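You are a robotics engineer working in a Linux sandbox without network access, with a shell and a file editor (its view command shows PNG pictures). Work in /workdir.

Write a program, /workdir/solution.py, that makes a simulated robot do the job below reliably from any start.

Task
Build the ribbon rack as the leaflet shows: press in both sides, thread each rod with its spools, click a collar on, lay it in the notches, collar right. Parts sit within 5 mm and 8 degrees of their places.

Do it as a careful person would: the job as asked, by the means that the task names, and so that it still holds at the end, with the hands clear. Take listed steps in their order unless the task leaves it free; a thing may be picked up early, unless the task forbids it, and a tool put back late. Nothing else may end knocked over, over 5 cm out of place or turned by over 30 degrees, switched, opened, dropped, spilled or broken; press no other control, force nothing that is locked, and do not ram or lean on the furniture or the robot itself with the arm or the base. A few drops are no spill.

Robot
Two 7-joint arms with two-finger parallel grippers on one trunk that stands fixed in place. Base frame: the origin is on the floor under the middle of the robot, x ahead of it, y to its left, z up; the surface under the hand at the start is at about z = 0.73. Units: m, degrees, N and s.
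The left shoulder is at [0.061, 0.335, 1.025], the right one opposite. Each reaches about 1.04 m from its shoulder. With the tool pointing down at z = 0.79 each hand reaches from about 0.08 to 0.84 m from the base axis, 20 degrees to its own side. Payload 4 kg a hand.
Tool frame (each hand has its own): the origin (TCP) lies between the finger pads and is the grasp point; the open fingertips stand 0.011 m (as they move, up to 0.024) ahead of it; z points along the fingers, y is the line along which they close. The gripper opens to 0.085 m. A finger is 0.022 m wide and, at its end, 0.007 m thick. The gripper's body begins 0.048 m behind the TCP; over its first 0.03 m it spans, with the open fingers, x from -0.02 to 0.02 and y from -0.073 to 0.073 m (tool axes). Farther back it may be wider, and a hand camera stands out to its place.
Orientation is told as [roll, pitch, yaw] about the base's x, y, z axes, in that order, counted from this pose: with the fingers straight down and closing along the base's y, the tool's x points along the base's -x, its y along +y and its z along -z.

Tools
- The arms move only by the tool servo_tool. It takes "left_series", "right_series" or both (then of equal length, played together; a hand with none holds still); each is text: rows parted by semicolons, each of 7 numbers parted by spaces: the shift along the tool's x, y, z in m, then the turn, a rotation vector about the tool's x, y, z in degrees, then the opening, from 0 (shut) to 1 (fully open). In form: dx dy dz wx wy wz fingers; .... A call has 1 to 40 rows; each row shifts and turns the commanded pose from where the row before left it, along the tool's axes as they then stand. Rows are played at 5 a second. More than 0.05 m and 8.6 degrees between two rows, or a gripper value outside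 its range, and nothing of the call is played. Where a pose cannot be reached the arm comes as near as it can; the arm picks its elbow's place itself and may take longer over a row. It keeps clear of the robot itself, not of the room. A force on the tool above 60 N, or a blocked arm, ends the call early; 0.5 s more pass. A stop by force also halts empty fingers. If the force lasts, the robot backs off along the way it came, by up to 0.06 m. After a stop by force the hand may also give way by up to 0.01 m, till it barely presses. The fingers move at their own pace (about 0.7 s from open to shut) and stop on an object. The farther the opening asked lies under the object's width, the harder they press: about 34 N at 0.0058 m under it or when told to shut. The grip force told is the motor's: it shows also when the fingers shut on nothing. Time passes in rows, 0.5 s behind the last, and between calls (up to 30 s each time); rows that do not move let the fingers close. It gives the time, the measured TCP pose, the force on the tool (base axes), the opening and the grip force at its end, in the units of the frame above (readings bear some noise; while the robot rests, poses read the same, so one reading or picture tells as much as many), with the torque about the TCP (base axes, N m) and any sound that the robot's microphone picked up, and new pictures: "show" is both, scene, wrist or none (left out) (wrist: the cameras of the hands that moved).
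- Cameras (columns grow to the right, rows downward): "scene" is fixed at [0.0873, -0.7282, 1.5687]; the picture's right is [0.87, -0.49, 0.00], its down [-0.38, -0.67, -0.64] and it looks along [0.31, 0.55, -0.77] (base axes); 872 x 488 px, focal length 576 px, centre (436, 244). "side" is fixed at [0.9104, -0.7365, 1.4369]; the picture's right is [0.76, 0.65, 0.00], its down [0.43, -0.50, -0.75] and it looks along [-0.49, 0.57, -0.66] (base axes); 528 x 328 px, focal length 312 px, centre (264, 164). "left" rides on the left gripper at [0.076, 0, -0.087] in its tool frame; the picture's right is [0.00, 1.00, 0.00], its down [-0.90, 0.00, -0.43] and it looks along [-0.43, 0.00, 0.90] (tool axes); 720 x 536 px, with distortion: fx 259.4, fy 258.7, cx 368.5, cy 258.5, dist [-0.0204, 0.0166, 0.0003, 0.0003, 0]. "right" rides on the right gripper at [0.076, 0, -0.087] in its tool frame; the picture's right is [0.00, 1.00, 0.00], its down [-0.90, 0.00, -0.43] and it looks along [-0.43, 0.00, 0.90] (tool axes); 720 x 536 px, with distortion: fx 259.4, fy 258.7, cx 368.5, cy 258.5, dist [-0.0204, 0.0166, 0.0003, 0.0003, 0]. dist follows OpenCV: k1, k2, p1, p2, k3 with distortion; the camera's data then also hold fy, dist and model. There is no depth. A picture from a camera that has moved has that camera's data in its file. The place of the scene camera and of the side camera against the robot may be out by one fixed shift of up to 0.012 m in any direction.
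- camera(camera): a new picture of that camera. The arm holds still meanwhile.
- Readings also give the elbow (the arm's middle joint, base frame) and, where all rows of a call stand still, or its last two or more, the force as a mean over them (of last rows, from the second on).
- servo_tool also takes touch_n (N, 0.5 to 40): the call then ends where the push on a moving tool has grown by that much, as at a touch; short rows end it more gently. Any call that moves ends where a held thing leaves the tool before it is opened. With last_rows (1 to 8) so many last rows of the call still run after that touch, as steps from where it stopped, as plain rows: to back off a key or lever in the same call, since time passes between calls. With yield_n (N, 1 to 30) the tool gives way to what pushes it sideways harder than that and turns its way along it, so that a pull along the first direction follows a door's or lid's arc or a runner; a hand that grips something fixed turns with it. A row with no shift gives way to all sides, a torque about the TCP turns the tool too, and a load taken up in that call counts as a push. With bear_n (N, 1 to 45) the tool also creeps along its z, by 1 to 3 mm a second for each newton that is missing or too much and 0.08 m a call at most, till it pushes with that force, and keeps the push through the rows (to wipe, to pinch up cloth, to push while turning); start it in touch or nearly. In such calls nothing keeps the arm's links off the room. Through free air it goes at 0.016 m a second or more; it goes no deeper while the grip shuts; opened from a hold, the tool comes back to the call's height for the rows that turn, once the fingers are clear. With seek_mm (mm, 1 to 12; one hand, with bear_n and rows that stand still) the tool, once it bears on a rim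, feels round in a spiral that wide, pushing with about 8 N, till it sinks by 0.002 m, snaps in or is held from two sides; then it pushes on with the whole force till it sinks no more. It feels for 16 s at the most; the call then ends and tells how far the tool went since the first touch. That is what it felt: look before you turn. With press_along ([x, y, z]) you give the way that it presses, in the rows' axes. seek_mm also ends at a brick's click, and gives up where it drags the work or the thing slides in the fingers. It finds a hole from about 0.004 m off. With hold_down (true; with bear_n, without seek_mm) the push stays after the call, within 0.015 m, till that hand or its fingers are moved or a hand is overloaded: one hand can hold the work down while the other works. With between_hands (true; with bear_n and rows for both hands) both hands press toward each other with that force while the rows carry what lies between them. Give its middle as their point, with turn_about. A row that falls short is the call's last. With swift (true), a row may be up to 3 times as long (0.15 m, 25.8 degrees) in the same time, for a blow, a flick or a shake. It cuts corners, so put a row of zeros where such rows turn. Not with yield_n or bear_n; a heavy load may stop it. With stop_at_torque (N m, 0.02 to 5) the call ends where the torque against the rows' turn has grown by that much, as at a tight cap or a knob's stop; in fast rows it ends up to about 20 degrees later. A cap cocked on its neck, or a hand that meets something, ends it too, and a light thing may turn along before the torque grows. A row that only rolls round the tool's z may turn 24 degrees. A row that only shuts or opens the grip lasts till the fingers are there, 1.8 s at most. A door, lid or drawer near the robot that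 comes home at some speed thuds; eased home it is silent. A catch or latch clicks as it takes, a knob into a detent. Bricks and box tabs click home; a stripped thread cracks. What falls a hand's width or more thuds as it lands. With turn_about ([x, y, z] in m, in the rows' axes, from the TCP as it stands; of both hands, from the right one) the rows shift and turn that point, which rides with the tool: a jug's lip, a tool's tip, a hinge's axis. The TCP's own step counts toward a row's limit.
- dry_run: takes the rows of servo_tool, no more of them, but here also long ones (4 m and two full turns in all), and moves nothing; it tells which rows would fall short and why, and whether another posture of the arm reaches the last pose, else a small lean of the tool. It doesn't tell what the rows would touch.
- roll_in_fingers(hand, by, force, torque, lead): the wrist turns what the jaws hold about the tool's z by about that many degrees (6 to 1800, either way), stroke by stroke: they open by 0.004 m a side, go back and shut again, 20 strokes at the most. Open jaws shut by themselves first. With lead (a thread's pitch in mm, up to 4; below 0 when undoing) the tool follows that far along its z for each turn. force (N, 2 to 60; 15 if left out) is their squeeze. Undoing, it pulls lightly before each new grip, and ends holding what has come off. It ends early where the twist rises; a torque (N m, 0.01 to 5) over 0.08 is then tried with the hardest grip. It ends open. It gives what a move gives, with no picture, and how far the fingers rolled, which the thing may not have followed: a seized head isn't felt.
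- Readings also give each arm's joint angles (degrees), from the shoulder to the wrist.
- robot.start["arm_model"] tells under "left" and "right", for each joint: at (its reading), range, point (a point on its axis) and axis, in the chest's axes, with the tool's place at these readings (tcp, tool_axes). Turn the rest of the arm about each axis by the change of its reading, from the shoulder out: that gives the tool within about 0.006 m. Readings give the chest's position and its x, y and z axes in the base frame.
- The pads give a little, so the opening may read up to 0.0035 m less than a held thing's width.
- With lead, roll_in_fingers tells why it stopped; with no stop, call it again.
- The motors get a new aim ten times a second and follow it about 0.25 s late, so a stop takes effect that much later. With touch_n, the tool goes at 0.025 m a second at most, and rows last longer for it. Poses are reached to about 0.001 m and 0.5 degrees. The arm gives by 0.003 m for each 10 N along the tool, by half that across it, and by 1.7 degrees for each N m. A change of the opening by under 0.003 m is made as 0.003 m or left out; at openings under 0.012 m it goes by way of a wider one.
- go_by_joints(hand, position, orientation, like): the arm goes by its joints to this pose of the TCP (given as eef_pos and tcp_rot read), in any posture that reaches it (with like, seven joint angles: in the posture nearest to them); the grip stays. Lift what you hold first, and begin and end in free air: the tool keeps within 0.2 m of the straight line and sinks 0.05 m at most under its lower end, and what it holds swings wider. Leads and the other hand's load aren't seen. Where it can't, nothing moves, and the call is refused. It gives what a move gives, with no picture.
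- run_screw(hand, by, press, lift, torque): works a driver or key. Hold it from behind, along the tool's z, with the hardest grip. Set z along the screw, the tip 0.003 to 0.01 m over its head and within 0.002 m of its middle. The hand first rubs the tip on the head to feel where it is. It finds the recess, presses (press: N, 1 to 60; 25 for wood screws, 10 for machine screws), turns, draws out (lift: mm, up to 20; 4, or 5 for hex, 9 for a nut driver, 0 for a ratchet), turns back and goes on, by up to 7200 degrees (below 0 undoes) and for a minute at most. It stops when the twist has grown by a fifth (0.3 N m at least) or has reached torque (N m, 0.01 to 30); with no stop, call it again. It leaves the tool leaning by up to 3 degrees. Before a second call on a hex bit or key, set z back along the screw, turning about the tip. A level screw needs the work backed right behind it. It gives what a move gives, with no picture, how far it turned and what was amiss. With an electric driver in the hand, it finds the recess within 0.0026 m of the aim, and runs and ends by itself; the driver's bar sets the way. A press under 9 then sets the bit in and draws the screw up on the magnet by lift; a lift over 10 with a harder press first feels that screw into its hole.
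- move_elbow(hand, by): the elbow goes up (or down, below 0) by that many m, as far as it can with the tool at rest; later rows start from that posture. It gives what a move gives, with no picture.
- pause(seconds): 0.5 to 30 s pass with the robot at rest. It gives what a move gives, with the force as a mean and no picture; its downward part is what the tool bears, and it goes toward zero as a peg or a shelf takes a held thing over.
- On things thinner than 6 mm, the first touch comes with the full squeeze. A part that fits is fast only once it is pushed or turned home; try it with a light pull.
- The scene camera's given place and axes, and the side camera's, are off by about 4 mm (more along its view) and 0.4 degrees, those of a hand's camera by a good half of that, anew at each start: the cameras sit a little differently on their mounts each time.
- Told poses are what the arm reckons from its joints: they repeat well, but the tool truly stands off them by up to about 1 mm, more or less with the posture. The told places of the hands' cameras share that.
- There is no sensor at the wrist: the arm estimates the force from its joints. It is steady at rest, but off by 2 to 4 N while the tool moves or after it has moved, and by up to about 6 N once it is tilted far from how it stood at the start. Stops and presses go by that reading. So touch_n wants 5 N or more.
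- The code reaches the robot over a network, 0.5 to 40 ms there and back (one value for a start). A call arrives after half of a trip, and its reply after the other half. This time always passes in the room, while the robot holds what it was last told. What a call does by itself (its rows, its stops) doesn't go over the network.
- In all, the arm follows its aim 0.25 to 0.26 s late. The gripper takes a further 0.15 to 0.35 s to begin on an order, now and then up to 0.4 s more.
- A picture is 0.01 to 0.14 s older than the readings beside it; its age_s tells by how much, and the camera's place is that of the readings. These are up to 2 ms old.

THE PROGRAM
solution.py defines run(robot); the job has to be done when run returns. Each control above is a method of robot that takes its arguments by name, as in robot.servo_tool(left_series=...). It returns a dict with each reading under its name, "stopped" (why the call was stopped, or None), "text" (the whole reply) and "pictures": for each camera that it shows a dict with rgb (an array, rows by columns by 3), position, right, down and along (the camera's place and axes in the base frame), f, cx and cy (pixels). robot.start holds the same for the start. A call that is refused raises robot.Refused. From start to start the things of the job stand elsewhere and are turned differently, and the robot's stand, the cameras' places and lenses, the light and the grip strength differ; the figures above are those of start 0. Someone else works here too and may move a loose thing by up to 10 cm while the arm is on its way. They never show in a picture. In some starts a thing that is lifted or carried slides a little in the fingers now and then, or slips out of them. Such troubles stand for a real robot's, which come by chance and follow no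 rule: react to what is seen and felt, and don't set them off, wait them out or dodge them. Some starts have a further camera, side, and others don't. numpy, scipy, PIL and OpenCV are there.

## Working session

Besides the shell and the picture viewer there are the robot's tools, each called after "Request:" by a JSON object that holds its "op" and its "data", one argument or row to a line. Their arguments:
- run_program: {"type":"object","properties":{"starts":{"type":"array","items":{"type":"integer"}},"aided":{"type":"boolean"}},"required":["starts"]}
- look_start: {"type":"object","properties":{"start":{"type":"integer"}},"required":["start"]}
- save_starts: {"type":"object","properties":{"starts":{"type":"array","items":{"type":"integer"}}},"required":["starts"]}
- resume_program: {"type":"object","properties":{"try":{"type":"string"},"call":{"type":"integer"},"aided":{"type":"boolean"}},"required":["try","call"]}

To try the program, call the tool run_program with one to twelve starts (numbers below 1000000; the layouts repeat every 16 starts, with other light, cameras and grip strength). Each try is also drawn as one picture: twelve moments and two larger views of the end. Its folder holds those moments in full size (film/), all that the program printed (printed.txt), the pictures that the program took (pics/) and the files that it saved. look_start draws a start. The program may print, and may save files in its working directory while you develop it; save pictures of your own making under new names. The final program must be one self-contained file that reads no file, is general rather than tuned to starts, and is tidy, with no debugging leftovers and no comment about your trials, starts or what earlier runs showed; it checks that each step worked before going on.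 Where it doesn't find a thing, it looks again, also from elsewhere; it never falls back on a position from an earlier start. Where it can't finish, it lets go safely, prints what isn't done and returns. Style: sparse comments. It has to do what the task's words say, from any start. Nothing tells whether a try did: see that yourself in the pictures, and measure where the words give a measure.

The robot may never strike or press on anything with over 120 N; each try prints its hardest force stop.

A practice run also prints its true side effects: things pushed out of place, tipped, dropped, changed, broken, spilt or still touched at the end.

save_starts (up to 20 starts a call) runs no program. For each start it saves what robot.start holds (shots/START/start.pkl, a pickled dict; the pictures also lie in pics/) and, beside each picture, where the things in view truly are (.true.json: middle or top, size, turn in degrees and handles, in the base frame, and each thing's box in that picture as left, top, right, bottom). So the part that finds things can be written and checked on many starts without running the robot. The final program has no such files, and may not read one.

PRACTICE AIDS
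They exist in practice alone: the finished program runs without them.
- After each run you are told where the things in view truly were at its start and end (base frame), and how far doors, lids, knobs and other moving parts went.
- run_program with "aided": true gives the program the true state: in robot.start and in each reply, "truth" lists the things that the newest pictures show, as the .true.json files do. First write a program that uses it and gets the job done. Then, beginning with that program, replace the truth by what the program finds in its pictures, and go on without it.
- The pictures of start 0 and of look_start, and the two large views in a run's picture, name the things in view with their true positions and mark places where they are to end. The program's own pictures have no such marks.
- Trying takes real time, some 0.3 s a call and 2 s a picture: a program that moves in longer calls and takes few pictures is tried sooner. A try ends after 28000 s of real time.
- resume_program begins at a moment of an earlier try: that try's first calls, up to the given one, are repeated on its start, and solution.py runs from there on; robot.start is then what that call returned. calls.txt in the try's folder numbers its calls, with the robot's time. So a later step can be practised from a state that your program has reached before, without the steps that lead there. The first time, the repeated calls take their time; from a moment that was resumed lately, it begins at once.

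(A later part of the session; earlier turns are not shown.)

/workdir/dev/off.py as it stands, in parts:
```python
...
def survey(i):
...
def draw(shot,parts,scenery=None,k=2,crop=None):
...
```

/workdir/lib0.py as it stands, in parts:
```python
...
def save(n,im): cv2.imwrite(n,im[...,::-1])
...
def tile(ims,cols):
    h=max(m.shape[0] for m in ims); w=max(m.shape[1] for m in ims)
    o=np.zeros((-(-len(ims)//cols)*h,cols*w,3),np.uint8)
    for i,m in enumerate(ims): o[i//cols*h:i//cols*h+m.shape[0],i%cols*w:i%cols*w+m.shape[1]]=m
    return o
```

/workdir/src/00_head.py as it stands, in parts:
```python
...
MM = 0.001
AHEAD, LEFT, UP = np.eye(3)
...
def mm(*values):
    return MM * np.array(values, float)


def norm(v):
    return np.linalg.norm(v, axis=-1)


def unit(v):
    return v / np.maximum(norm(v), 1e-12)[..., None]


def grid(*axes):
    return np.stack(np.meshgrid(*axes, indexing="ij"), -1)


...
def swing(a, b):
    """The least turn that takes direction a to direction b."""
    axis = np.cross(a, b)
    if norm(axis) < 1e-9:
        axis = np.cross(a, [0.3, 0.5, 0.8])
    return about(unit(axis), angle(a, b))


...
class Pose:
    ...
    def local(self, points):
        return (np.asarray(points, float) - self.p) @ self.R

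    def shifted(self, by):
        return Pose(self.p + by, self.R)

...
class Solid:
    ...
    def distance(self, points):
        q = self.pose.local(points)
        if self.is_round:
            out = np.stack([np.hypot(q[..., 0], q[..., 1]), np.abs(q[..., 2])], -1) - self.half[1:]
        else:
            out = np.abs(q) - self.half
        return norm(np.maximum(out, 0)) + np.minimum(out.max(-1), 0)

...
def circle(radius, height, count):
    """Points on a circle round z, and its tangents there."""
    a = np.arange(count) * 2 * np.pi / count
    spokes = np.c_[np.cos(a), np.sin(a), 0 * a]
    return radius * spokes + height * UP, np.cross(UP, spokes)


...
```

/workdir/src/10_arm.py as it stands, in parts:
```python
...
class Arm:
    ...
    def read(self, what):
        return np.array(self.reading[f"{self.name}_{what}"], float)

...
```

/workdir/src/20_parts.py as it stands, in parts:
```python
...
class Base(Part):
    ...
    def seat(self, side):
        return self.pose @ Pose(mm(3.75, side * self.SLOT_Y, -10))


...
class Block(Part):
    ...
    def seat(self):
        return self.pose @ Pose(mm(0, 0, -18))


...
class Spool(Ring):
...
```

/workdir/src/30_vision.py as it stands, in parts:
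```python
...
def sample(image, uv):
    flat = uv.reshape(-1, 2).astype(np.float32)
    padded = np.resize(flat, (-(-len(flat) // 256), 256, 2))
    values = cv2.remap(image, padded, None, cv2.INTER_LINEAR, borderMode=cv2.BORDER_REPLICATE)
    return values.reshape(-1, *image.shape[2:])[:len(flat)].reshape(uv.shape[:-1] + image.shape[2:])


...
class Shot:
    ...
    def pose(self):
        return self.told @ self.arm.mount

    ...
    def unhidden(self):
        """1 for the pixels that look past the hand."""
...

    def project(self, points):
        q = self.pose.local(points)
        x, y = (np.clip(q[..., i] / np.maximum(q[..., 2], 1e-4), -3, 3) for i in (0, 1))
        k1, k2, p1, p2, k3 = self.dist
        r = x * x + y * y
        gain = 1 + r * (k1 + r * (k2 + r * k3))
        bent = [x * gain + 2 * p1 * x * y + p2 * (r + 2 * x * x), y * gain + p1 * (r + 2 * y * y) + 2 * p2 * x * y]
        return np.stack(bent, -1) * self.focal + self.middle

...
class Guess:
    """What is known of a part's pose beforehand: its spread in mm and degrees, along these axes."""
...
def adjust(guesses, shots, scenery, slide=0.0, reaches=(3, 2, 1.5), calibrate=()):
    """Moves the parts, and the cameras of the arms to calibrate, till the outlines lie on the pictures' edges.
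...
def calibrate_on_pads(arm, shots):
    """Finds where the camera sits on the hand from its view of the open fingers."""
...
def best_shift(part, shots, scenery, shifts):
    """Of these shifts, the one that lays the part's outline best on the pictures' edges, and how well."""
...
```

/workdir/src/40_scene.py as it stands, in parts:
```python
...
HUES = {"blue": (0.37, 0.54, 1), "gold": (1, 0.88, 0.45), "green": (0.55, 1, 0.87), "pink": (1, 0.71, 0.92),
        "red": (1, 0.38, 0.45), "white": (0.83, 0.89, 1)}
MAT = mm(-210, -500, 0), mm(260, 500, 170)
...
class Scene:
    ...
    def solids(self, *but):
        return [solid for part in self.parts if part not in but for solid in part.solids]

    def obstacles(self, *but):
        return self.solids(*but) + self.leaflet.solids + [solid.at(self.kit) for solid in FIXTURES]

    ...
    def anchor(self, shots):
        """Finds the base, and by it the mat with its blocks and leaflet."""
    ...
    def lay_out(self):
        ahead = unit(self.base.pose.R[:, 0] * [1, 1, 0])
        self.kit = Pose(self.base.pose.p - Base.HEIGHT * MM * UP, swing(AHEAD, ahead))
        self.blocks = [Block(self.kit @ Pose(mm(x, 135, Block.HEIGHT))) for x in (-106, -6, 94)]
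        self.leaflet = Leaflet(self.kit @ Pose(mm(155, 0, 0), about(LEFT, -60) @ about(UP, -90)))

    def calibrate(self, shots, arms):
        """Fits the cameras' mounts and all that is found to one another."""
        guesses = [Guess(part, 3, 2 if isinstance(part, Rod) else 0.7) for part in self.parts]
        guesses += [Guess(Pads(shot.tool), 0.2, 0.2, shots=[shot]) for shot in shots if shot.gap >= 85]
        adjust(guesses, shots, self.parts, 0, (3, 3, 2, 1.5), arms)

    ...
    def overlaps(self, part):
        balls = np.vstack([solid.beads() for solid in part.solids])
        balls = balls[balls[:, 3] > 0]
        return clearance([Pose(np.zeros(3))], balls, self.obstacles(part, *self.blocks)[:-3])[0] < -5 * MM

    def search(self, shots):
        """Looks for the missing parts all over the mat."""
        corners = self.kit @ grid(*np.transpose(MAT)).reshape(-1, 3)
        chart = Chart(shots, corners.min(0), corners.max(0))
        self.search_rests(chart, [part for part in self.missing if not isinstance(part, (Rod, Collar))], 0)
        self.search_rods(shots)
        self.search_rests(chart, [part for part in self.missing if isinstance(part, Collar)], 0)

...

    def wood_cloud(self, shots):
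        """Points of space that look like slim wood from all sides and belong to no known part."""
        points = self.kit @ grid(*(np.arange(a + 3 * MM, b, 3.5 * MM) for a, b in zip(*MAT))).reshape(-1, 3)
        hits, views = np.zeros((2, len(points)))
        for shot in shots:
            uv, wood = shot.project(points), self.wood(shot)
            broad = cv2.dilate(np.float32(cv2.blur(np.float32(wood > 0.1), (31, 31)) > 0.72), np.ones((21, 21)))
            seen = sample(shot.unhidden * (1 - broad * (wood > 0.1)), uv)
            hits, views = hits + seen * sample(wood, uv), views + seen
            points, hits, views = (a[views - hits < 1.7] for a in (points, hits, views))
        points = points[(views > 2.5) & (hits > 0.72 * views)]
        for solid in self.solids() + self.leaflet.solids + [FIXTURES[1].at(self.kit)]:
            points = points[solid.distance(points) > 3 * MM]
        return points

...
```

```bash
cd /workdir && cat > /tmp/b.py <<'E'
exec(open('/workdir/dev/off.py').read())
ims=[]
of=Scene.fit
def fit(self,part,*a):
    p0=part.pose; r=of(self,part,*a)
    if isinstance(part,Rod) or (r or 0)<.5: print('   ',part,(self.kit.local(part.centre)*1e3).round(),part.pose.axis,r and round(r,2),self.overlaps(part))
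    return r
Scene.fit=fit
for i in map(int,sys.argv[1:]):
    A,S,T,b=survey(i)
    for a in A.values(): calibrate_on_pads(a,[s for s in S if s.arm is a])
    W=Scene(); W.anchor(S[:1]); W.calibrate(S,list(A.values())); W.lay_out()
    W.rings+=[Spool(c) for c in list(HUES)*2]
    print(i,[(W.kit.local(t['centre'])*1e3).round() for t in T if 'rod' in t['name']])
    W.search(S)
    c=W.kit.local(W.wood_cloud(S))*1e3; print(i,len(c))
    im=np.zeros((700,1000,3),np.uint8)
    for p in c[np.argsort(c[:,2])]:
        col=cv2.applyColorMap(np.uint8([[p[2]*1.5]]),cv2.COLORMAP_JET)[0,0][::-1].tolist()
        cv2.circle(im,(int(500-p[1]),int(270-p[0])),1,col,-1); cv2.circle(im,(int(500-p[1]),int(690-p[2])),1,col,-1)
    ims.append(im)
save('/workdir/v/m.png',tile(ims,2))
E
export OMP_NUM_THREADS=1 OPENBLAS_NUM_THREADS=1; python3 /tmp/b.py 0 1 2 11 | sed 's/array//g' | awk '!/^ /{n=0} n++<11'
```

```text
0 [([-68., 132.,  72.]), ([ -8., 135.,  77.]), ([ 36., 135.,  63.])]
    rod [-106.  135.   77.] [0. 0. 1.] 0.17 False
    rod [ -6. 135.  77.] [0. 0. 1.] 0.45 False
    rod [ 94. 135.  77.] [0. 0. 1.] 0.15 False
    rod [-191. -393.    6.] [ 0.   -1.   -0.02] 0.39 True
    rod [-191. -376.    6.] [-0.    1.    0.02] 0.35 True
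    rod [195. -14.  93.] [-0.41  0.36 -0.84] 0.24 False
    rod [179.  -0.  62.] [ 0.41 -0.36  0.84] 0.23 True
    rod [181. -95.  63.] [0.51 0.   0.86] 0.44 True
    rod [207. -98.  98.] [-0.49  0.   -0.87] 0.69 True
    rod [199.  46. 103.] [-0.36  0.4  -0.84] 0.3 False
0 2812
1 [([-75., 129.,  73.]), ([ -7., 134.,  77.]), ([161., 145.,  58.])]
    rod [-106.  135.   77.] [0. 0. 1.] 0.16 False
    rod [ -6. 136.  77.] [-0.01  0.01  1.  ] 0.67 False
    rod [ 94. 135.  77.] [0. 0. 1.] 0.16 False
    rod [196. -17.  94.] [ 0.38 -0.4   0.83] 0.24 True
    rod [194. -15.  90.] [-0.38  0.4  -0.83] 0.21 False
    rod [159. 142.  48.] [0.63 0.01 0.78] 0.35 True
    rod [188. 143.  84.] [-0.63 -0.01 -0.78] 0.53 True
    rod [181.  65.  61.] [ 0.38 -0.38  0.84] 0.31 True
    rod [198.  48.  99.] [-0.38  0.38 -0.84] 0.27 False
    rod [-73. 130. 120.] [ 0.01 -0.01 -1.  ] 0.32 False
1 2216
2 [([-103.,  228.,   25.]), ([ 87., 168.,  12.]), ([ 95., 134.,  76.])]
    rod [-106.  135.   77.] [0. 0. 1.] 0.19 False
    rod [ -6. 135.  77.] [0. 0. 1.] 0.16 False
    rod [ 94. 135.  77.] [ 0. -0.  1.] 0.64 False
    rod [-101.  252.   36.] [-0.   -0.99  0.12] 0.46 False
    rod [-101.  211.   41.] [ 0.    0.99 -0.12] 0.45 False
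    rod [ 86. 169.  12.] [ 0.9   0.43 -0.11] 0.65 False
    rod [123. 187.   8.] [-0.91 -0.4   0.07] 0.46 True
    rod [-98. 241.  55.] [-0.01 -1.    0.01] 0.42 False
    rod [-99. 202.  55.] [ 0.01  1.   -0.01] 0.36 False
    rod [-105.  208.   17.] [-0.05  0.86 -0.5 ] 0.41 True
2 3353
11 [([-105.,  134.,   76.]), ([ -5., 134.,  76.]), ([ 62., 139.,  72.])]
    red spool [135. 449.  11.] [0. 0. 1.] 0.35 False
    rod [-106.  136.   76.] [-0.01  0.    1.  ] 0.74 False
    rod [ -6. 135.  76.] [ 0. -0.  1.] 0.69 False
    rod [ 94. 135.  77.] [0. 0. 1.] 0.17 False
    rod [195. -17.  92.] [-0.4   0.39 -0.83] 0.25 False
    rod [196. -17.  93.] [ 0.4  -0.39  0.83] 0.25 True
    rod [ 69. 148.  83.] [-0.17 -0.21  0.96] 0.32 False
    rod [ 62. 139. 123.] [ 0.17  0.21 -0.96] 0.22 False
    rod [-190. -425.    4.] [0.07 0.98 0.18] 0.26 True
    rod [-190. -422.    5.] [-0.07 -0.98 -0.18] 0.27 True
11 1895
```

View /workdir/v/m.png

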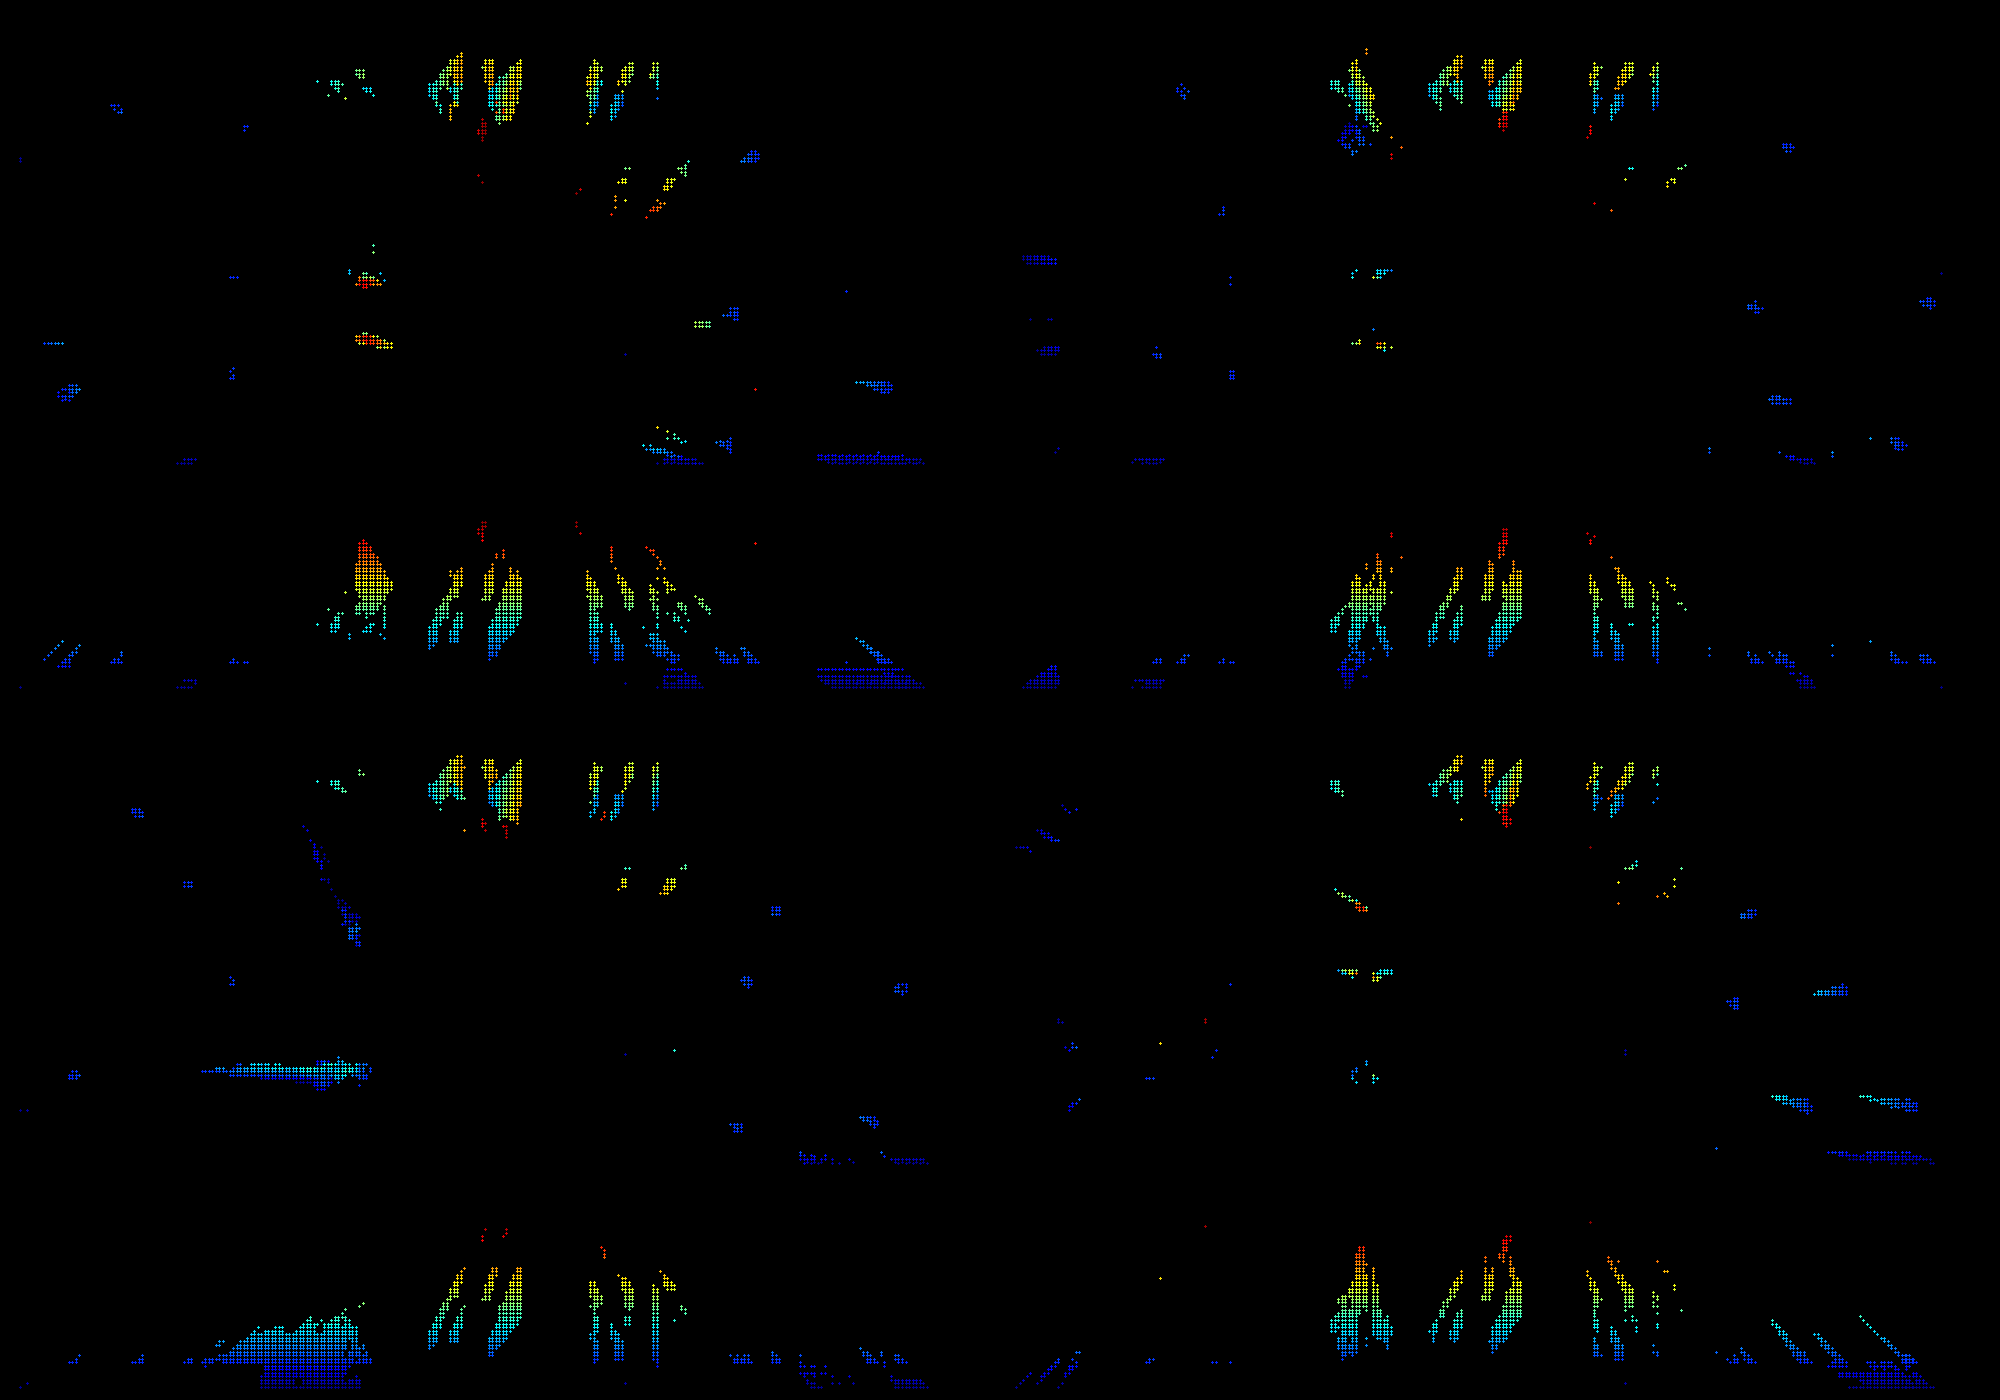

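```bash
cd /workdir && python3 - <<'E'
p='/workdir/src/40_scene.py'; s=open(p).read()
s=s[:s.index('    def wood_cloud')]+'''    def wood_cloud(self, shots, woods):
        """Points of space that look like slim wood from all sides and belong to no known part."""
        points = self.kit @ grid(*(np.arange(a + 3 * MM, b, 4 * MM) for a, b in zip(*MAT))).reshape(-1, 3)
        hits, views = np.zeros((2, len(points)))
        for shot, wood in zip(shots, woods):
            broad = cv2.dilate(np.float32(cv2.blur(np.float32(wood > 0.1), (31, 31)) > 0.72), np.ones((21, 21)))
            uv = shot.project(points)
            seen = sample(shot.unhidden * (1 - broad * (wood > 0.1)), uv)
            hits, views = hits + seen * sample(wood, uv), views + seen
            points, hits, views = (a[views - hits < 1.5] for a in (points, hits, views))
        points = points[(views > 2.5) & (hits > 0.78 * views)]
        for solid in self.obstacles():
            points = points[solid.distance(points) > 2 * MM]
        return points

    def search_rods(self, shots):
        wanted = [rod for rod in self.rods if not rod.pose and not rod.rings]
        if not wanted:
            return
        woods = [self.wood(shot) for shot in shots]
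        seeds = [(block.seat.p, block.seat @ mm(0, 0, Rod.LENGTH)) for block in self.blocks]
        seeds += [ends[::way] for ends in stretches(self.wood_cloud(shots, woods), 16) for way in (1, -1)]
        maps = [np.dstack([cv2.GaussianBlur(wood, (0, 0), 1.5), shot.unhidden]) for shot, wood in zip(shots, woods)]
        fits = sorted((fit_silhouette(np.array(ends), shots, maps) for ends in seeds), key=lambda fit: -fit[0])
        for score, (foot, tip) in fits * 2:
            if wanted and score > 0.45:
                rod = wanted[0]
                rod.pose = Pose(foot, swing(UP, tip - foot))
                if self.overlaps(rod) or (self.fit(rod, shots, 3, 3, 2 * MM) or 0) < rod.SURE or self.overlaps(rod):
                    rod.pose = None
                else:
                    wanted.pop(0)


def stretches(cloud, count):
    """The ends of straight stretches, as long as a rod, that the cloud fills best."""
    random, found = np.random.default_rng(0), []
    while len(found) < count and len(cloud) > 15:
        some = cloud[random.permutation(len(cloud))[:1500]]
        first, second = np.nonzero(np.abs(norm(some[:150, None] - some) - 0.07) < 0.04)
        pairs = random.permutation(len(first))[:600]
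        if not len(pairs):
            break
        middles, axes = (some[first[pairs]] + some[second[pairs]]) / 2, unit(some[first[pairs]] - some[second[pairs]])
        along = np.einsum("ijk,ik->ij", some - middles[:, None], axes)
        near = (norm(some - middles[:, None]) ** 2 - along ** 2 < (4 * MM) ** 2) & (np.abs(along) < 0.08)
        best = np.argmax([len(set(np.round(a[keep] / (6 * MM)))) for a, keep in zip(along, near)])
        middle, axis = middles[best] + axes[best] * np.median(along[best, near[best]]), axes[best]
        found.append([middle + end * Rod.LENGTH / 2 * MM * axis for end in (-1, 1)])
        cloud = cloud[(norm(np.cross(cloud - middle, axis)) > 9 * MM) | (norm(cloud - middle) > 0.08)]
    return found


def fit_silhouette(ends, shots, maps):
    """Moves a rod's two ends till it covers wood in the pictures with none beside it. Returns the score and the ends."""
    marks = [(z, 0, 1) for z in range(3, 145, 10)] + [(22, x, 1.5) for x in (-13, 13)] + [(152, 0, -2), (-7, 0, -0.5)]
    along, across, weights = np.transpose(marks + [(z, x, -0.8) for z in range(50, 145, 22) for x in (-9, 9)])
    random = np.random.default_rng(0)
    for spread in mm(12, 9, 6, 4, 3, 2, 1.5, 1):
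        tries = ends + spread * random.normal(size=(150, 2, 3)) * random.random((150, 2, 1)) * (np.arange(150) > 0)[:, None, None]
        axes = unit(tries[:, 1] - tries[:, 0])
        feet = tries.mean(1) + axes * (2 * spread * random.normal(size=(150, 1)) * (np.arange(150) > 0)[:, None] - Rod.LENGTH / 2 * MM)
        total, count = 0, 10
        for shot, image in zip(shots, maps):
            sideways = unit(np.cross(axes, feet - shot.pose.p))
            points = feet[:, None] + MM * (along[:, None] * axes[:, None] + across[:, None] * sideways[:, None])
            wood, seen = np.moveaxis(sample(image, shot.project(points)), -1, 0)
            total, count = total + ((wood - (weights < 0)) * seen) @ weights, count + seen @ np.abs(weights)
        best = np.argmax(total / count)
        ends = np.array([feet[best], feet[best] + Rod.LENGTH * MM * axes[best]])
    return (total / count)[best], ends
'''
open(p,'w').write(s)
s=open('/tmp/a.py').read()
s=s.replace("ims=[]","""ims=[]
fs=fit_silhouette; SC=[]
def fit_silhouette(*a):
    r=fs(*a); SC.append(r); return r""").replace("'t %.0f","'true',np.array([max([s for s,e in SC if norm(e.mean(0)-t['centre'])<.006]+[0]) for t in T if 'rod' in t['name']]),'false %.2f'%max(s for s,e in SC if min(norm(e.mean(0)-t['centre']) for t in T)>.04),SC.clear() or '','t %.0f")
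open('/tmp/a.py','w').write(s)
E
export OMP_NUM_THREADS=1 OPENBLAS_NUM_THREADS=1; (python3 /tmp/a.py 0 1 2 3 4 5 6 7 & python3 /tmp/a.py 8 9 10 11 12 13 14 15; wait) 2>&1 | sed 's/array//g' | sed "s/'Base.*'Side': '....'//; s/, 'Coll.*blk \[[^]]*\]//"
```

```text
0 missing ['rod'] rod err [1.75 1.77] {, 'Rod': '0.71' [] [('spool rod', ([ 36., 135.,  63.]))] true [0.82 0.   0.  ] false 0.80  t 1 8 3
1 missing ['rod'] rod err [1.51 0.94] {, 'Rod': '0.64' [] [('spool rod', ([-75., 129.,  73.]))] true [0.82 0.89 0.81] false 0.70  t 1 8 3
2 missing [] rod err [1.34 1.71 1.62] {, 'Rod': '0.65' [] [] true [0.86 0.86 0.88] false 0.77  t 1 7 3
3 missing [] rod err [0.81 1.35 1.35] {, 'Rod': '0.62' [] [] true [0.   0.85 0.86] false 0.72  t 1 7 3
4 missing [] rod err [1.09 1.36 1.39] {, 'Rod': '0.60' [] [] true [0.87 0.87 0.91] false 0.75  t 1 7 3
5 missing [] rod err [1.43 1.43 2.36] {, 'Rod': '0.63' [] [] true [0.86 0.87 0.87] false 0.73  t 1 7 3
6 missing [] rod err [1.29 0.85 2.04] {, 'Rod': '0.62' [] [] true [0.86 0.86 0.86] false 0.72  t 1 8 3
7 missing [] rod err [0.53 1.21 1.37] {, 'Rod': '0.59' [] [] true [0.85 0.88 0.92] false 0.77  t 1 7 3
8 missing [] rod err [2.   1.77 1.67] {, 'Rod': '0.66' [] [] true [0.87 0.88 0.92] false 0.76  t 1 8 3
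9 missing [] rod err [2.25 1.35 2.09] {, 'Rod': '0.65' [] [] true [0.88 0.85 0.88] false 0.75  t 1 8 3
10 missing [] rod err [2.35 1.79 0.76] {, 'Rod': '0.61' [] [] true [0.86 0.85 0.84] false 0.72  t 1 7 4
11 missing ['red spool'] rod err [1.45 2.   1.19] {, 'Rod': '0.70' [] [('red ribbon spool', ([136., 443.,  10.]))] true [0.86 0.87 0.84] false 0.70  t 1 8 3
12 missing [] rod err [2.28 2.09 2.48] {, 'Rod': '0.64' [] [] true [0.86 0.86 0.91] false 0.76  t 1 8 4
13 missing ['pink spool'] rod err [1.84 2.29 1.8 ] {, 'Rod': '0.69' [] [('pink ribbon spool', ([-112.,  447.,    9.]))] true [0.81 0.   0.87] false 0.68  t 1 7 3
14 missing [] rod err [1.21 1.18 0.33] {, 'Rod': '0.67' [] [] true [0.89 0.85 0.81] false 0.71  t 1 7 3
15 missing [] rod err [3.32 2.39 1.69] {, 'Rod': '0.62' [] [] true [0.89 0.89 0.91] false 0.73  t 1 8 4
```

```bash
cd /workdir && sed -i 's/if wanted and score > 0.45:/if wanted and score > 0.68:/' src/40_scene.py && cat > /tmp/b.py <<'E'
exec(open('/workdir/dev/off.py').read())
ims=[]
fs=fit_silhouette; SC=[]
def fit_silhouette(*a):
    r=fs(*a); SC.append((r,a[0])); return r
for i in map(int,sys.argv[1:]):
    A,S,T,b=survey(i)
    for a in A.values(): calibrate_on_pads(a,[s for s in S if s.arm is a])
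    W=Scene(); W.anchor(S[:1]); W.calibrate(S,list(A.values())); W.lay_out()
    W.rings+=[Spool(c) for c in list(HUES)*2]
    print(i,[((W.kit.local(t['centre'])*1e3).round(),t['tilt']) for t in T if 'rod' in t['name']])
    SC.clear(); W.search(S)
    for (s,e),e0 in sorted(SC,key=lambda x:-x[0][0])[:7]:
        r=Rod(Pose(e[0],swing(UP,e[1]-e[0]))); R=W.rods; W.rods=[]; o=W.overlaps(r); f=W.fit(r,S,3,3,.002); W.rods=R
        print('  %.2f'%s,(W.kit.local(e)*1e3).round().tolist(),o,'%.2f'%f,'from',(W.kit.local(e0)*1e3).round().tolist())
    ims+=[draw(S[k],W.parts,k=2,crop=(b+[0,.15,.05],200)) for k in (0,1,4,6,8)]
save('/workdir/v/m.png',tile(ims,5))
E
export OMP_NUM_THREADS=1 OPENBLAS_NUM_THREADS=1; python3 /tmp/b.py 0 1 | sed 's/array//g; s/\.0\b//g'
```

```text
0 [(([-68., 132.,  72.]), 0), (([ -8., 135.,  77.]), 4), (([ 36., 135.,  63.]), 33)]
  0.84 [[-6, 130, 14], [-16, 139, 158]] False 0.70 from [[-8, 132, 29], [-17, 141, 173]]
  0.84 [[65, 135, 18], [-17, 138, 138]] False 0.62 from [[54, 144, 25], [-19, 129, 149]]
  0.84 [[-6, 134, 17], [-16, 136, 162]] False 0.64 from [[-6, 135, 4], [-6, 135, 149]]
  0.82 [[-70, 136, 3], [-70, 133, 148]] False 0.74 from [[-67, 124, 33], [-67, 142, 177]]
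  0.81 [[-72, 128, 8], [-69, 136, 153]] False 0.74 from [[-71, 111, 44], [-71, 140, 186]]
  0.80 [[235, -96, 153], [166, -96, 26]] True 0.69 from [[208, -93, 135], [149, -93, 3]]
  0.80 [[232, -96, 155], [164, -95, 27]] True 0.68 from [[221, -87, 141], [162, -102, 9]]
1 [(([-75., 129.,  73.]), 0), (([ -7., 134.,  77.]), 0), (([161., 145.,  58.]), 42)]
  0.89 [[-5, 135, 6], [-6, 135, 151]] False 0.67 from [[-6, 135, 4], [-6, 135, 149]]
  0.88 [[-5, 136, 6], [-6, 135, 151]] False 0.67 from [[-7, 139, 26], [-7, 139, 172]]
  0.88 [[-6, 134, 6], [-6, 135, 151]] False 0.67 from [[1, 111, 8], [-12, 137, 150]]
  0.82 [[-76, 120, 1], [-73, 128, 145]] False 0.42 from [[-71, 118, 24], [-71, 154, 165]]
  0.82 [[-76, 120, 1], [-73, 128, 145]] False 0.45 from [[-80, 114, 36], [-68, 138, 179]]
  0.81 [[120, 144, -2], [209, 142, 113]] False 0.62 from [[143, 143, 17], [221, 143, 139]]
  0.81 [[120, 144, -2], [209, 142, 112]] False 0.62 from [[145, 151, 3], [225, 143, 123]]
```

View /workdir/v/m.png

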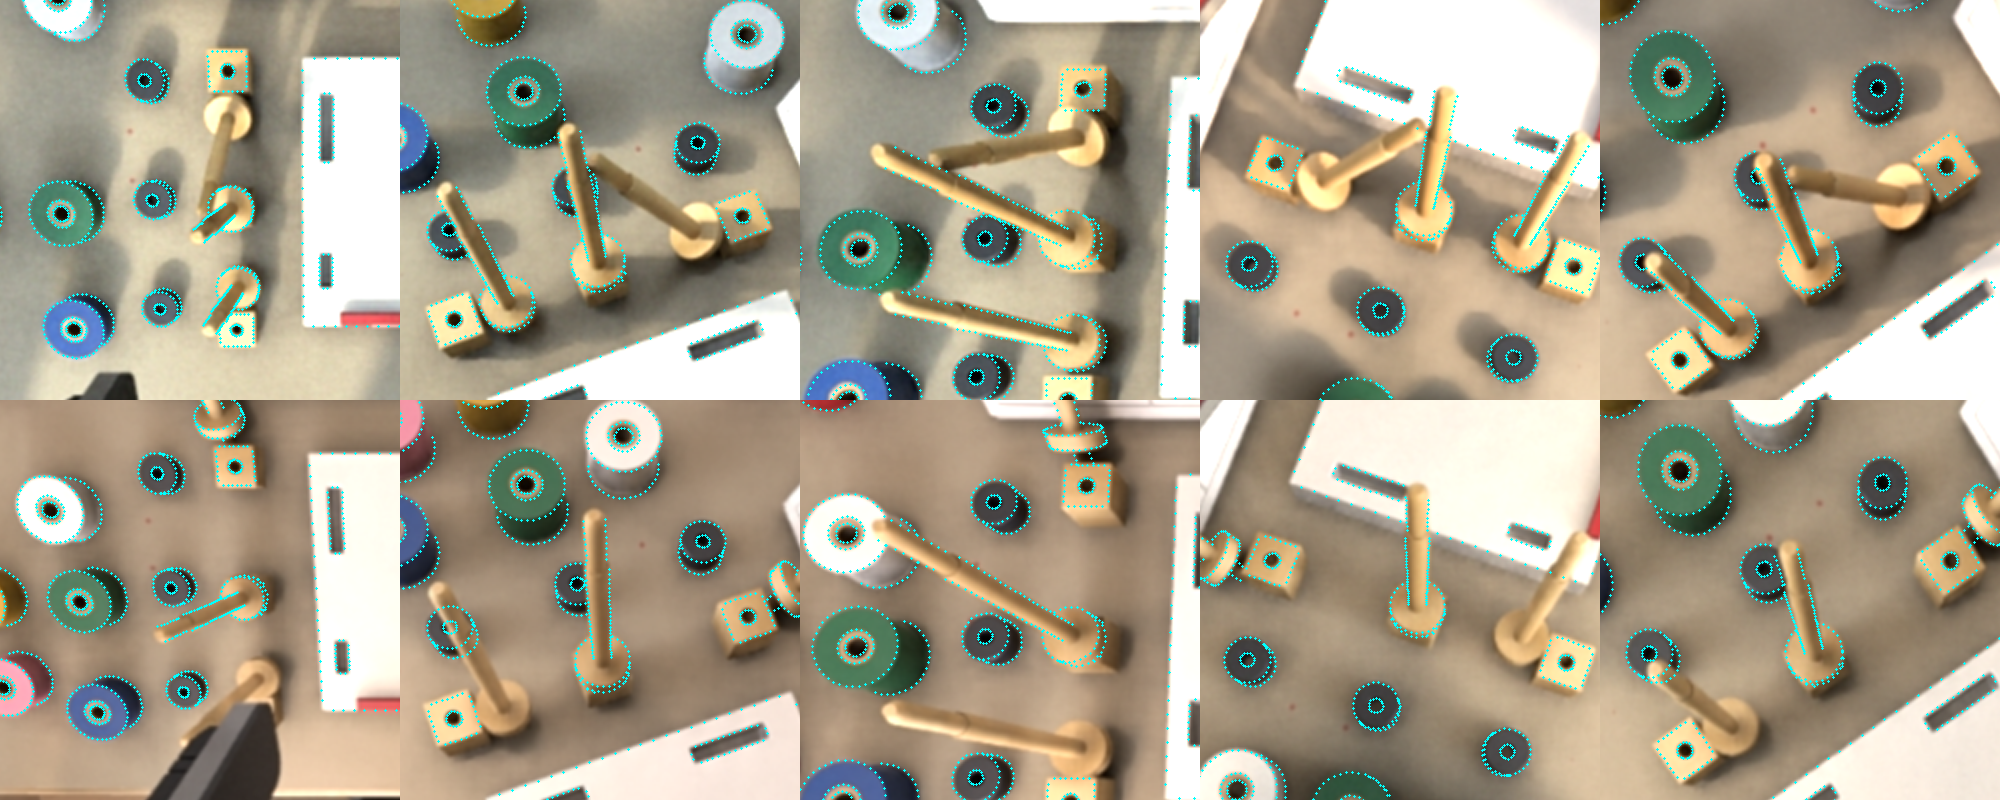

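```bash
cd /workdir && python3 - <<'E'
p='/workdir/src/40_scene.py'; s=open(p).read()
a=s.index('        maps = [np.dstack'); b=s.index('def stretches')
s=s[:a]+'''        for _ in range(len(wanted) + 1):
            wooden = [solid for part in self.blocks + self.sides + self.rods for solid in part.solids]
            maps = [np.dstack([cv2.GaussianBlur(wood, (0, 0), 1.5), shot.beside(wooden)]) for shot, wood in zip(shots, woods)]
            fits = sorted((fit_silhouette(np.array(ends), shots, maps) for ends in seeds), key=lambda fit: -fit[0])
            seeds = [ends for score, ends in fits if score > 0.62]
            if any(self.settle_rod(wanted[0], ends, shots) for ends in seeds[:10]):
                wanted.pop(0)
            if not wanted:
                return

    def settle_rod(self, rod, ends, shots):
        rod.pose = Pose(ends[0], swing(UP, ends[1] - ends[0]))
        for _ in range(2):
            rod.pose = rod.pose.shifted(best_shift(rod, shots, self.parts, np.arange(-22, 23)[:, None] * MM * rod.pose.axis)[1])
            adjust([Guess(rod, 4, 4)], shots, self.parts, 0, (5, 3))
        if (self.fit(rod, shots, 2, 2) or 0) < rod.SURE or self.overlaps(rod):
            rod.pose = None
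        return rod.pose


'''+s[b:]
open(p,'w').write(s)
p='/workdir/src/30_vision.py'; s=open(p).read()
s=s.replace('''    def project(self, points):''','''    def beside(self, solids):
        """1 for the pixels that look past the hand and these solids."""
        mask = self.unhidden.copy()
        for solid in solids:
            beads = solid.beads()
            cv2.fillConvexPoly(mask, cv2.convexHull(np.int32(np.round(self.project(beads[beads[:, 3] == 0, :3])))), 0)
        return mask

    def project(self, points):''')
open(p,'w').write(s)
E
export OMP_NUM_THREADS=1 OPENBLAS_NUM_THREADS=1; (python3 /tmp/a.py 0 1 2 3 4 5 6 7 & python3 /tmp/a.py 8 9 10 11 12 13 14 15; wait) 2>&1 | sed 's/array//g' | sed "s/'Base.*'Side': '....'//; s/, 'Coll.*blk \[[^]]*\]//"
```

```text
0 missing [] rod err [1.39 1.73 1.76] {, 'Rod': '0.71' [] [] true [0.83 0.86 0.  ] false 0.81  t 1 9 3
1 missing [] rod err [1.43 1.02 1.34] {, 'Rod': '0.65' [] [] true [0.82 0.89 0.82] false 0.70  t 1 12 4
2 missing [] rod err [1.34 1.62 1.7 ] {, 'Rod': '0.64' [] [] true [0.88 0.9  0.86] false 0.77  t 1 9 3
3 missing [] rod err [0.81 1.35 1.34] {, 'Rod': '0.63' [] [] true [0.   0.89 0.88] false 0.72  t 1 10 3
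4 missing [] rod err [1.08 1.36 1.4 ] {, 'Rod': '0.60' [] [] true [0.87 0.89 0.91] false 0.76  t 1 9 3
5 missing [] rod err [1.45 2.36 1.43] {, 'Rod': '0.64' [] [] true [0.88 0.88 0.86] false 0.76  t 1 8 3
6 missing [] rod err [1.29 0.84 2.06] {, 'Rod': '0.63' [] [] true [0.86 0.85 0.88] false 0.72  t 1 11 3
7 missing [] rod err [0.56 1.2  1.39] {, 'Rod': '0.59' [] [] true [0.86 0.88 0.92] false 0.80  t 1 9 3
8 missing [] rod err [1.99 1.67 1.77] {, 'Rod': '0.66' [] [] true [0.88 0.89 0.92] false 0.82  t 1 10 4
9 missing [] rod err [2.42 1.36 2.1 ] {, 'Rod': '0.65' [] [] true [0.88 0.87 0.88] false 0.75  t 1 10 4
10 missing ['rod'] rod err [0.76 1.84] {, 'Rod': '0.67' [] [('spool rod', ([-106.,  136.,   76.]))] true [0.86 0.88 0.86] false 0.72  t 1 15 3
11 missing ['rod', 'red spool'] rod err [1.37 2.06] {, 'Rod': '0.69' [] [('red ribbon spool', ([136., 443.,  10.])), ('spool rod', ([ 62., 139.,  72.]))] true [0.86 0.88 0.88] false 0.70  t 1 15 3
12 missing [] rod err [2.28 2.14 2.47] {, 'Rod': '0.65' [] [] true [0.87 0.89 0.9 ] false 0.77  t 1 9 3
13 missing ['pink spool'] rod err [2.28 1.85 1.85] {, 'Rod': '0.69' [] [('pink ribbon spool', ([-112.,  447.,    9.]))] true [0.82 0.82 0.85] false 0.70  t 1 10 3
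14 missing [] rod err [1.21 1.14 0.32] {, 'Rod': '0.67' [] [] true [0.89 0.85 0.85] false 0.72  t 1 10 4
15 missing [] rod err [3.32 2.42 1.69] {, 'Rod': '0.61' [] [] true [0.89 0.9  0.9 ] false 0.75  t 1 9 4
```

```bash
cd /workdir && cat > /tmp/b.py <<'E'
exec(open('/workdir/dev/off.py').read())
ims=[]
sr=Scene.settle_rod
def settle(self,rod,ends,shots):
    rod.pose=Pose(ends[0],swing(UP,ends[1]-ends[0])); out=[(self.kit.local(rod.pose.p)*1e3).round()]
    for _ in range(2):
        sc,sh=best_shift(rod, shots, self.parts, np.arange(-22, 23)[:, None] * MM * rod.pose.axis)
        rod.pose = rod.pose.shifted(sh); out+=['%.2f'%sc,(self.kit.local(rod.pose.p)*1e3).round()]
        s=adjust([Guess(rod, 4, 4)], shots, self.parts, 0, (5, 3))[0][0]; out+=['%.2f'%s,(self.kit.local(rod.pose.p)*1e3).round()]
    f=self.fit(rod,shots,2,2)
    if abs(self.kit.local(rod.pose.p)[1]-.135)<.02: print(*out,f,self.overlaps(rod))
    return sr(self,rod,ends,shots)
Scene.settle_rod=settle
for i in map(int,sys.argv[1:]):
    A,S,T,b=survey(i)
    for a in A.values(): calibrate_on_pads(a,[s for s in S if s.arm is a])
    W=Scene(); W.anchor(S[:1]); W.calibrate(S,list(A.values())); W.lay_out()
    W.rings+=[Spool(c) for c in list(HUES)*2]
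    print(i); W.search(S)
    for r in W.rods[:2]:
        if r.pose: ims+=[draw(S[k],[r],W.parts,k=5,crop=(r.centre+.01*r.pose.axis,330)) for k in (1,6,4)]
save('/workdir/v/m.png',tile(ims[:6],3))
E
export OMP_NUM_THREADS=1 OPENBLAS_NUM_THREADS=1; python3 /tmp/b.py 10 11 | sed 's/array//g; s/\.0\b//g' | cut -c1-190 | awk '!/^\[/{n=0} n++<9'
```

```text
10
[ 58. 125.  15.] 0.55 [ 59. 126.  15.] 0.62 [ 58. 127.  21.] 0.65 [ 58. 127.  21.] 0.62 [ 58. 127.  20.] 0.6634789235793603 False
[ -7. 137.   6.] 0.65 [ -7. 137.   4.] 0.67 [ -6. 135.   4.] 0.68 [ -6. 135.   4.] 0.68 [ -6. 135.   4.] 0.6798468689391045 False
[-103.  134.    4.] 0.54 [-103.  134.    8.] 0.52 [-105.  135.    7.] 0.59 [-105.  135.    7.] 0.53 [-106.  135.    7.] 0.5266179675401875 False
[-103.  134.    4.] 0.54 [-103.  134.    8.] 0.52 [-105.  135.    7.] 0.59 [-105.  135.    7.] 0.53 [-106.  135.    7.] 0.5217199495947873 False
[ -4. 135.  10.] 0.55 [ -4. 135.   5.] 0.68 [ -6. 136.   4.] 0.68 [ -6. 136.   4.] 0.68 [ -6. 135.   4.] 0.6794968672209587 True
[ -4. 135.  10.] 0.51 [ -3. 135.   5.] 0.68 [ -6. 135.   4.] 0.68 [ -6. 135.   4.] 0.68 [ -6. 135.   4.] 0.682267554479767 True
[ -4. 136.  10.] 0.58 [ -4. 136.   4.] 0.68 [ -6. 135.   4.] 0.68 [ -6. 135.   4.] 0.67 [ -6. 135.   4.] 0.6763166338146287 True
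[ 60. 123.  19.] 0.35 [ 59. 122.  19.] 0.52 [ 57. 125.  20.] 0.65 [ 57. 125.  20.] 0.68 [ 58. 126.  21.] 0.6713778896502126 True
11
[ 63. 134.   1.] 0.46 [ 63. 133. -15.] 0.38 [ 65. 133. -17.] 0.53 [ 65. 133. -17.] 0.42 [ 65. 133. -18.] 0.43766976595866475 True
[ -7. 135.   6.] 0.68 [ -7. 135.   4.] 0.69 [ -6. 136.   3.] 0.70 [ -6. 136.   3.] 0.69 [ -6. 136.   3.] 0.690894995210438 False
[ 63. 134.   1.] 0.46 [ 63. 133. -15.] 0.39 [ 65. 133. -17.] 0.53 [ 65. 133. -17.] 0.42 [ 65. 133. -18.] 0.43705925768376197 True
[-104.  138.    3.] 0.57 [-104.  138.    5.] 0.70 [-106.  135.    4.] 0.71 [-106.  135.    5.] 0.71 [-106.  135.    4.] 0.7456331008146659 False
[ 63. 134.   1.] 0.46 [ 63. 133. -15.] 0.39 [ 65. 133. -17.] 0.53 [ 65. 133. -17.] 0.42 [ 65. 133. -18.] 0.43705925768374976 True
[ -5. 134.   9.] 0.63 [ -5. 134.   5.] 0.71 [ -6. 136.   4.] 0.70 [ -6. 136.   4.] 0.71 [ -6. 136.   4.] 0.6831542267010398 True
[ -4. 139.   8.] 0.50 [ -4. 140.  -3.] 0.68 [ -6. 136.   3.] 0.71 [ -6. 136.   3.] 0.67 [ -6. 136.   4.] 0.6862751456957051 True
[ -8. 133.   8.] 0.59 [ -8. 133.   6.] 0.70 [ -6. 135.   3.] 0.70 [ -6. 135.   3.] 0.68 [ -6. 136.   3.] 0.6863790340532245 True
```

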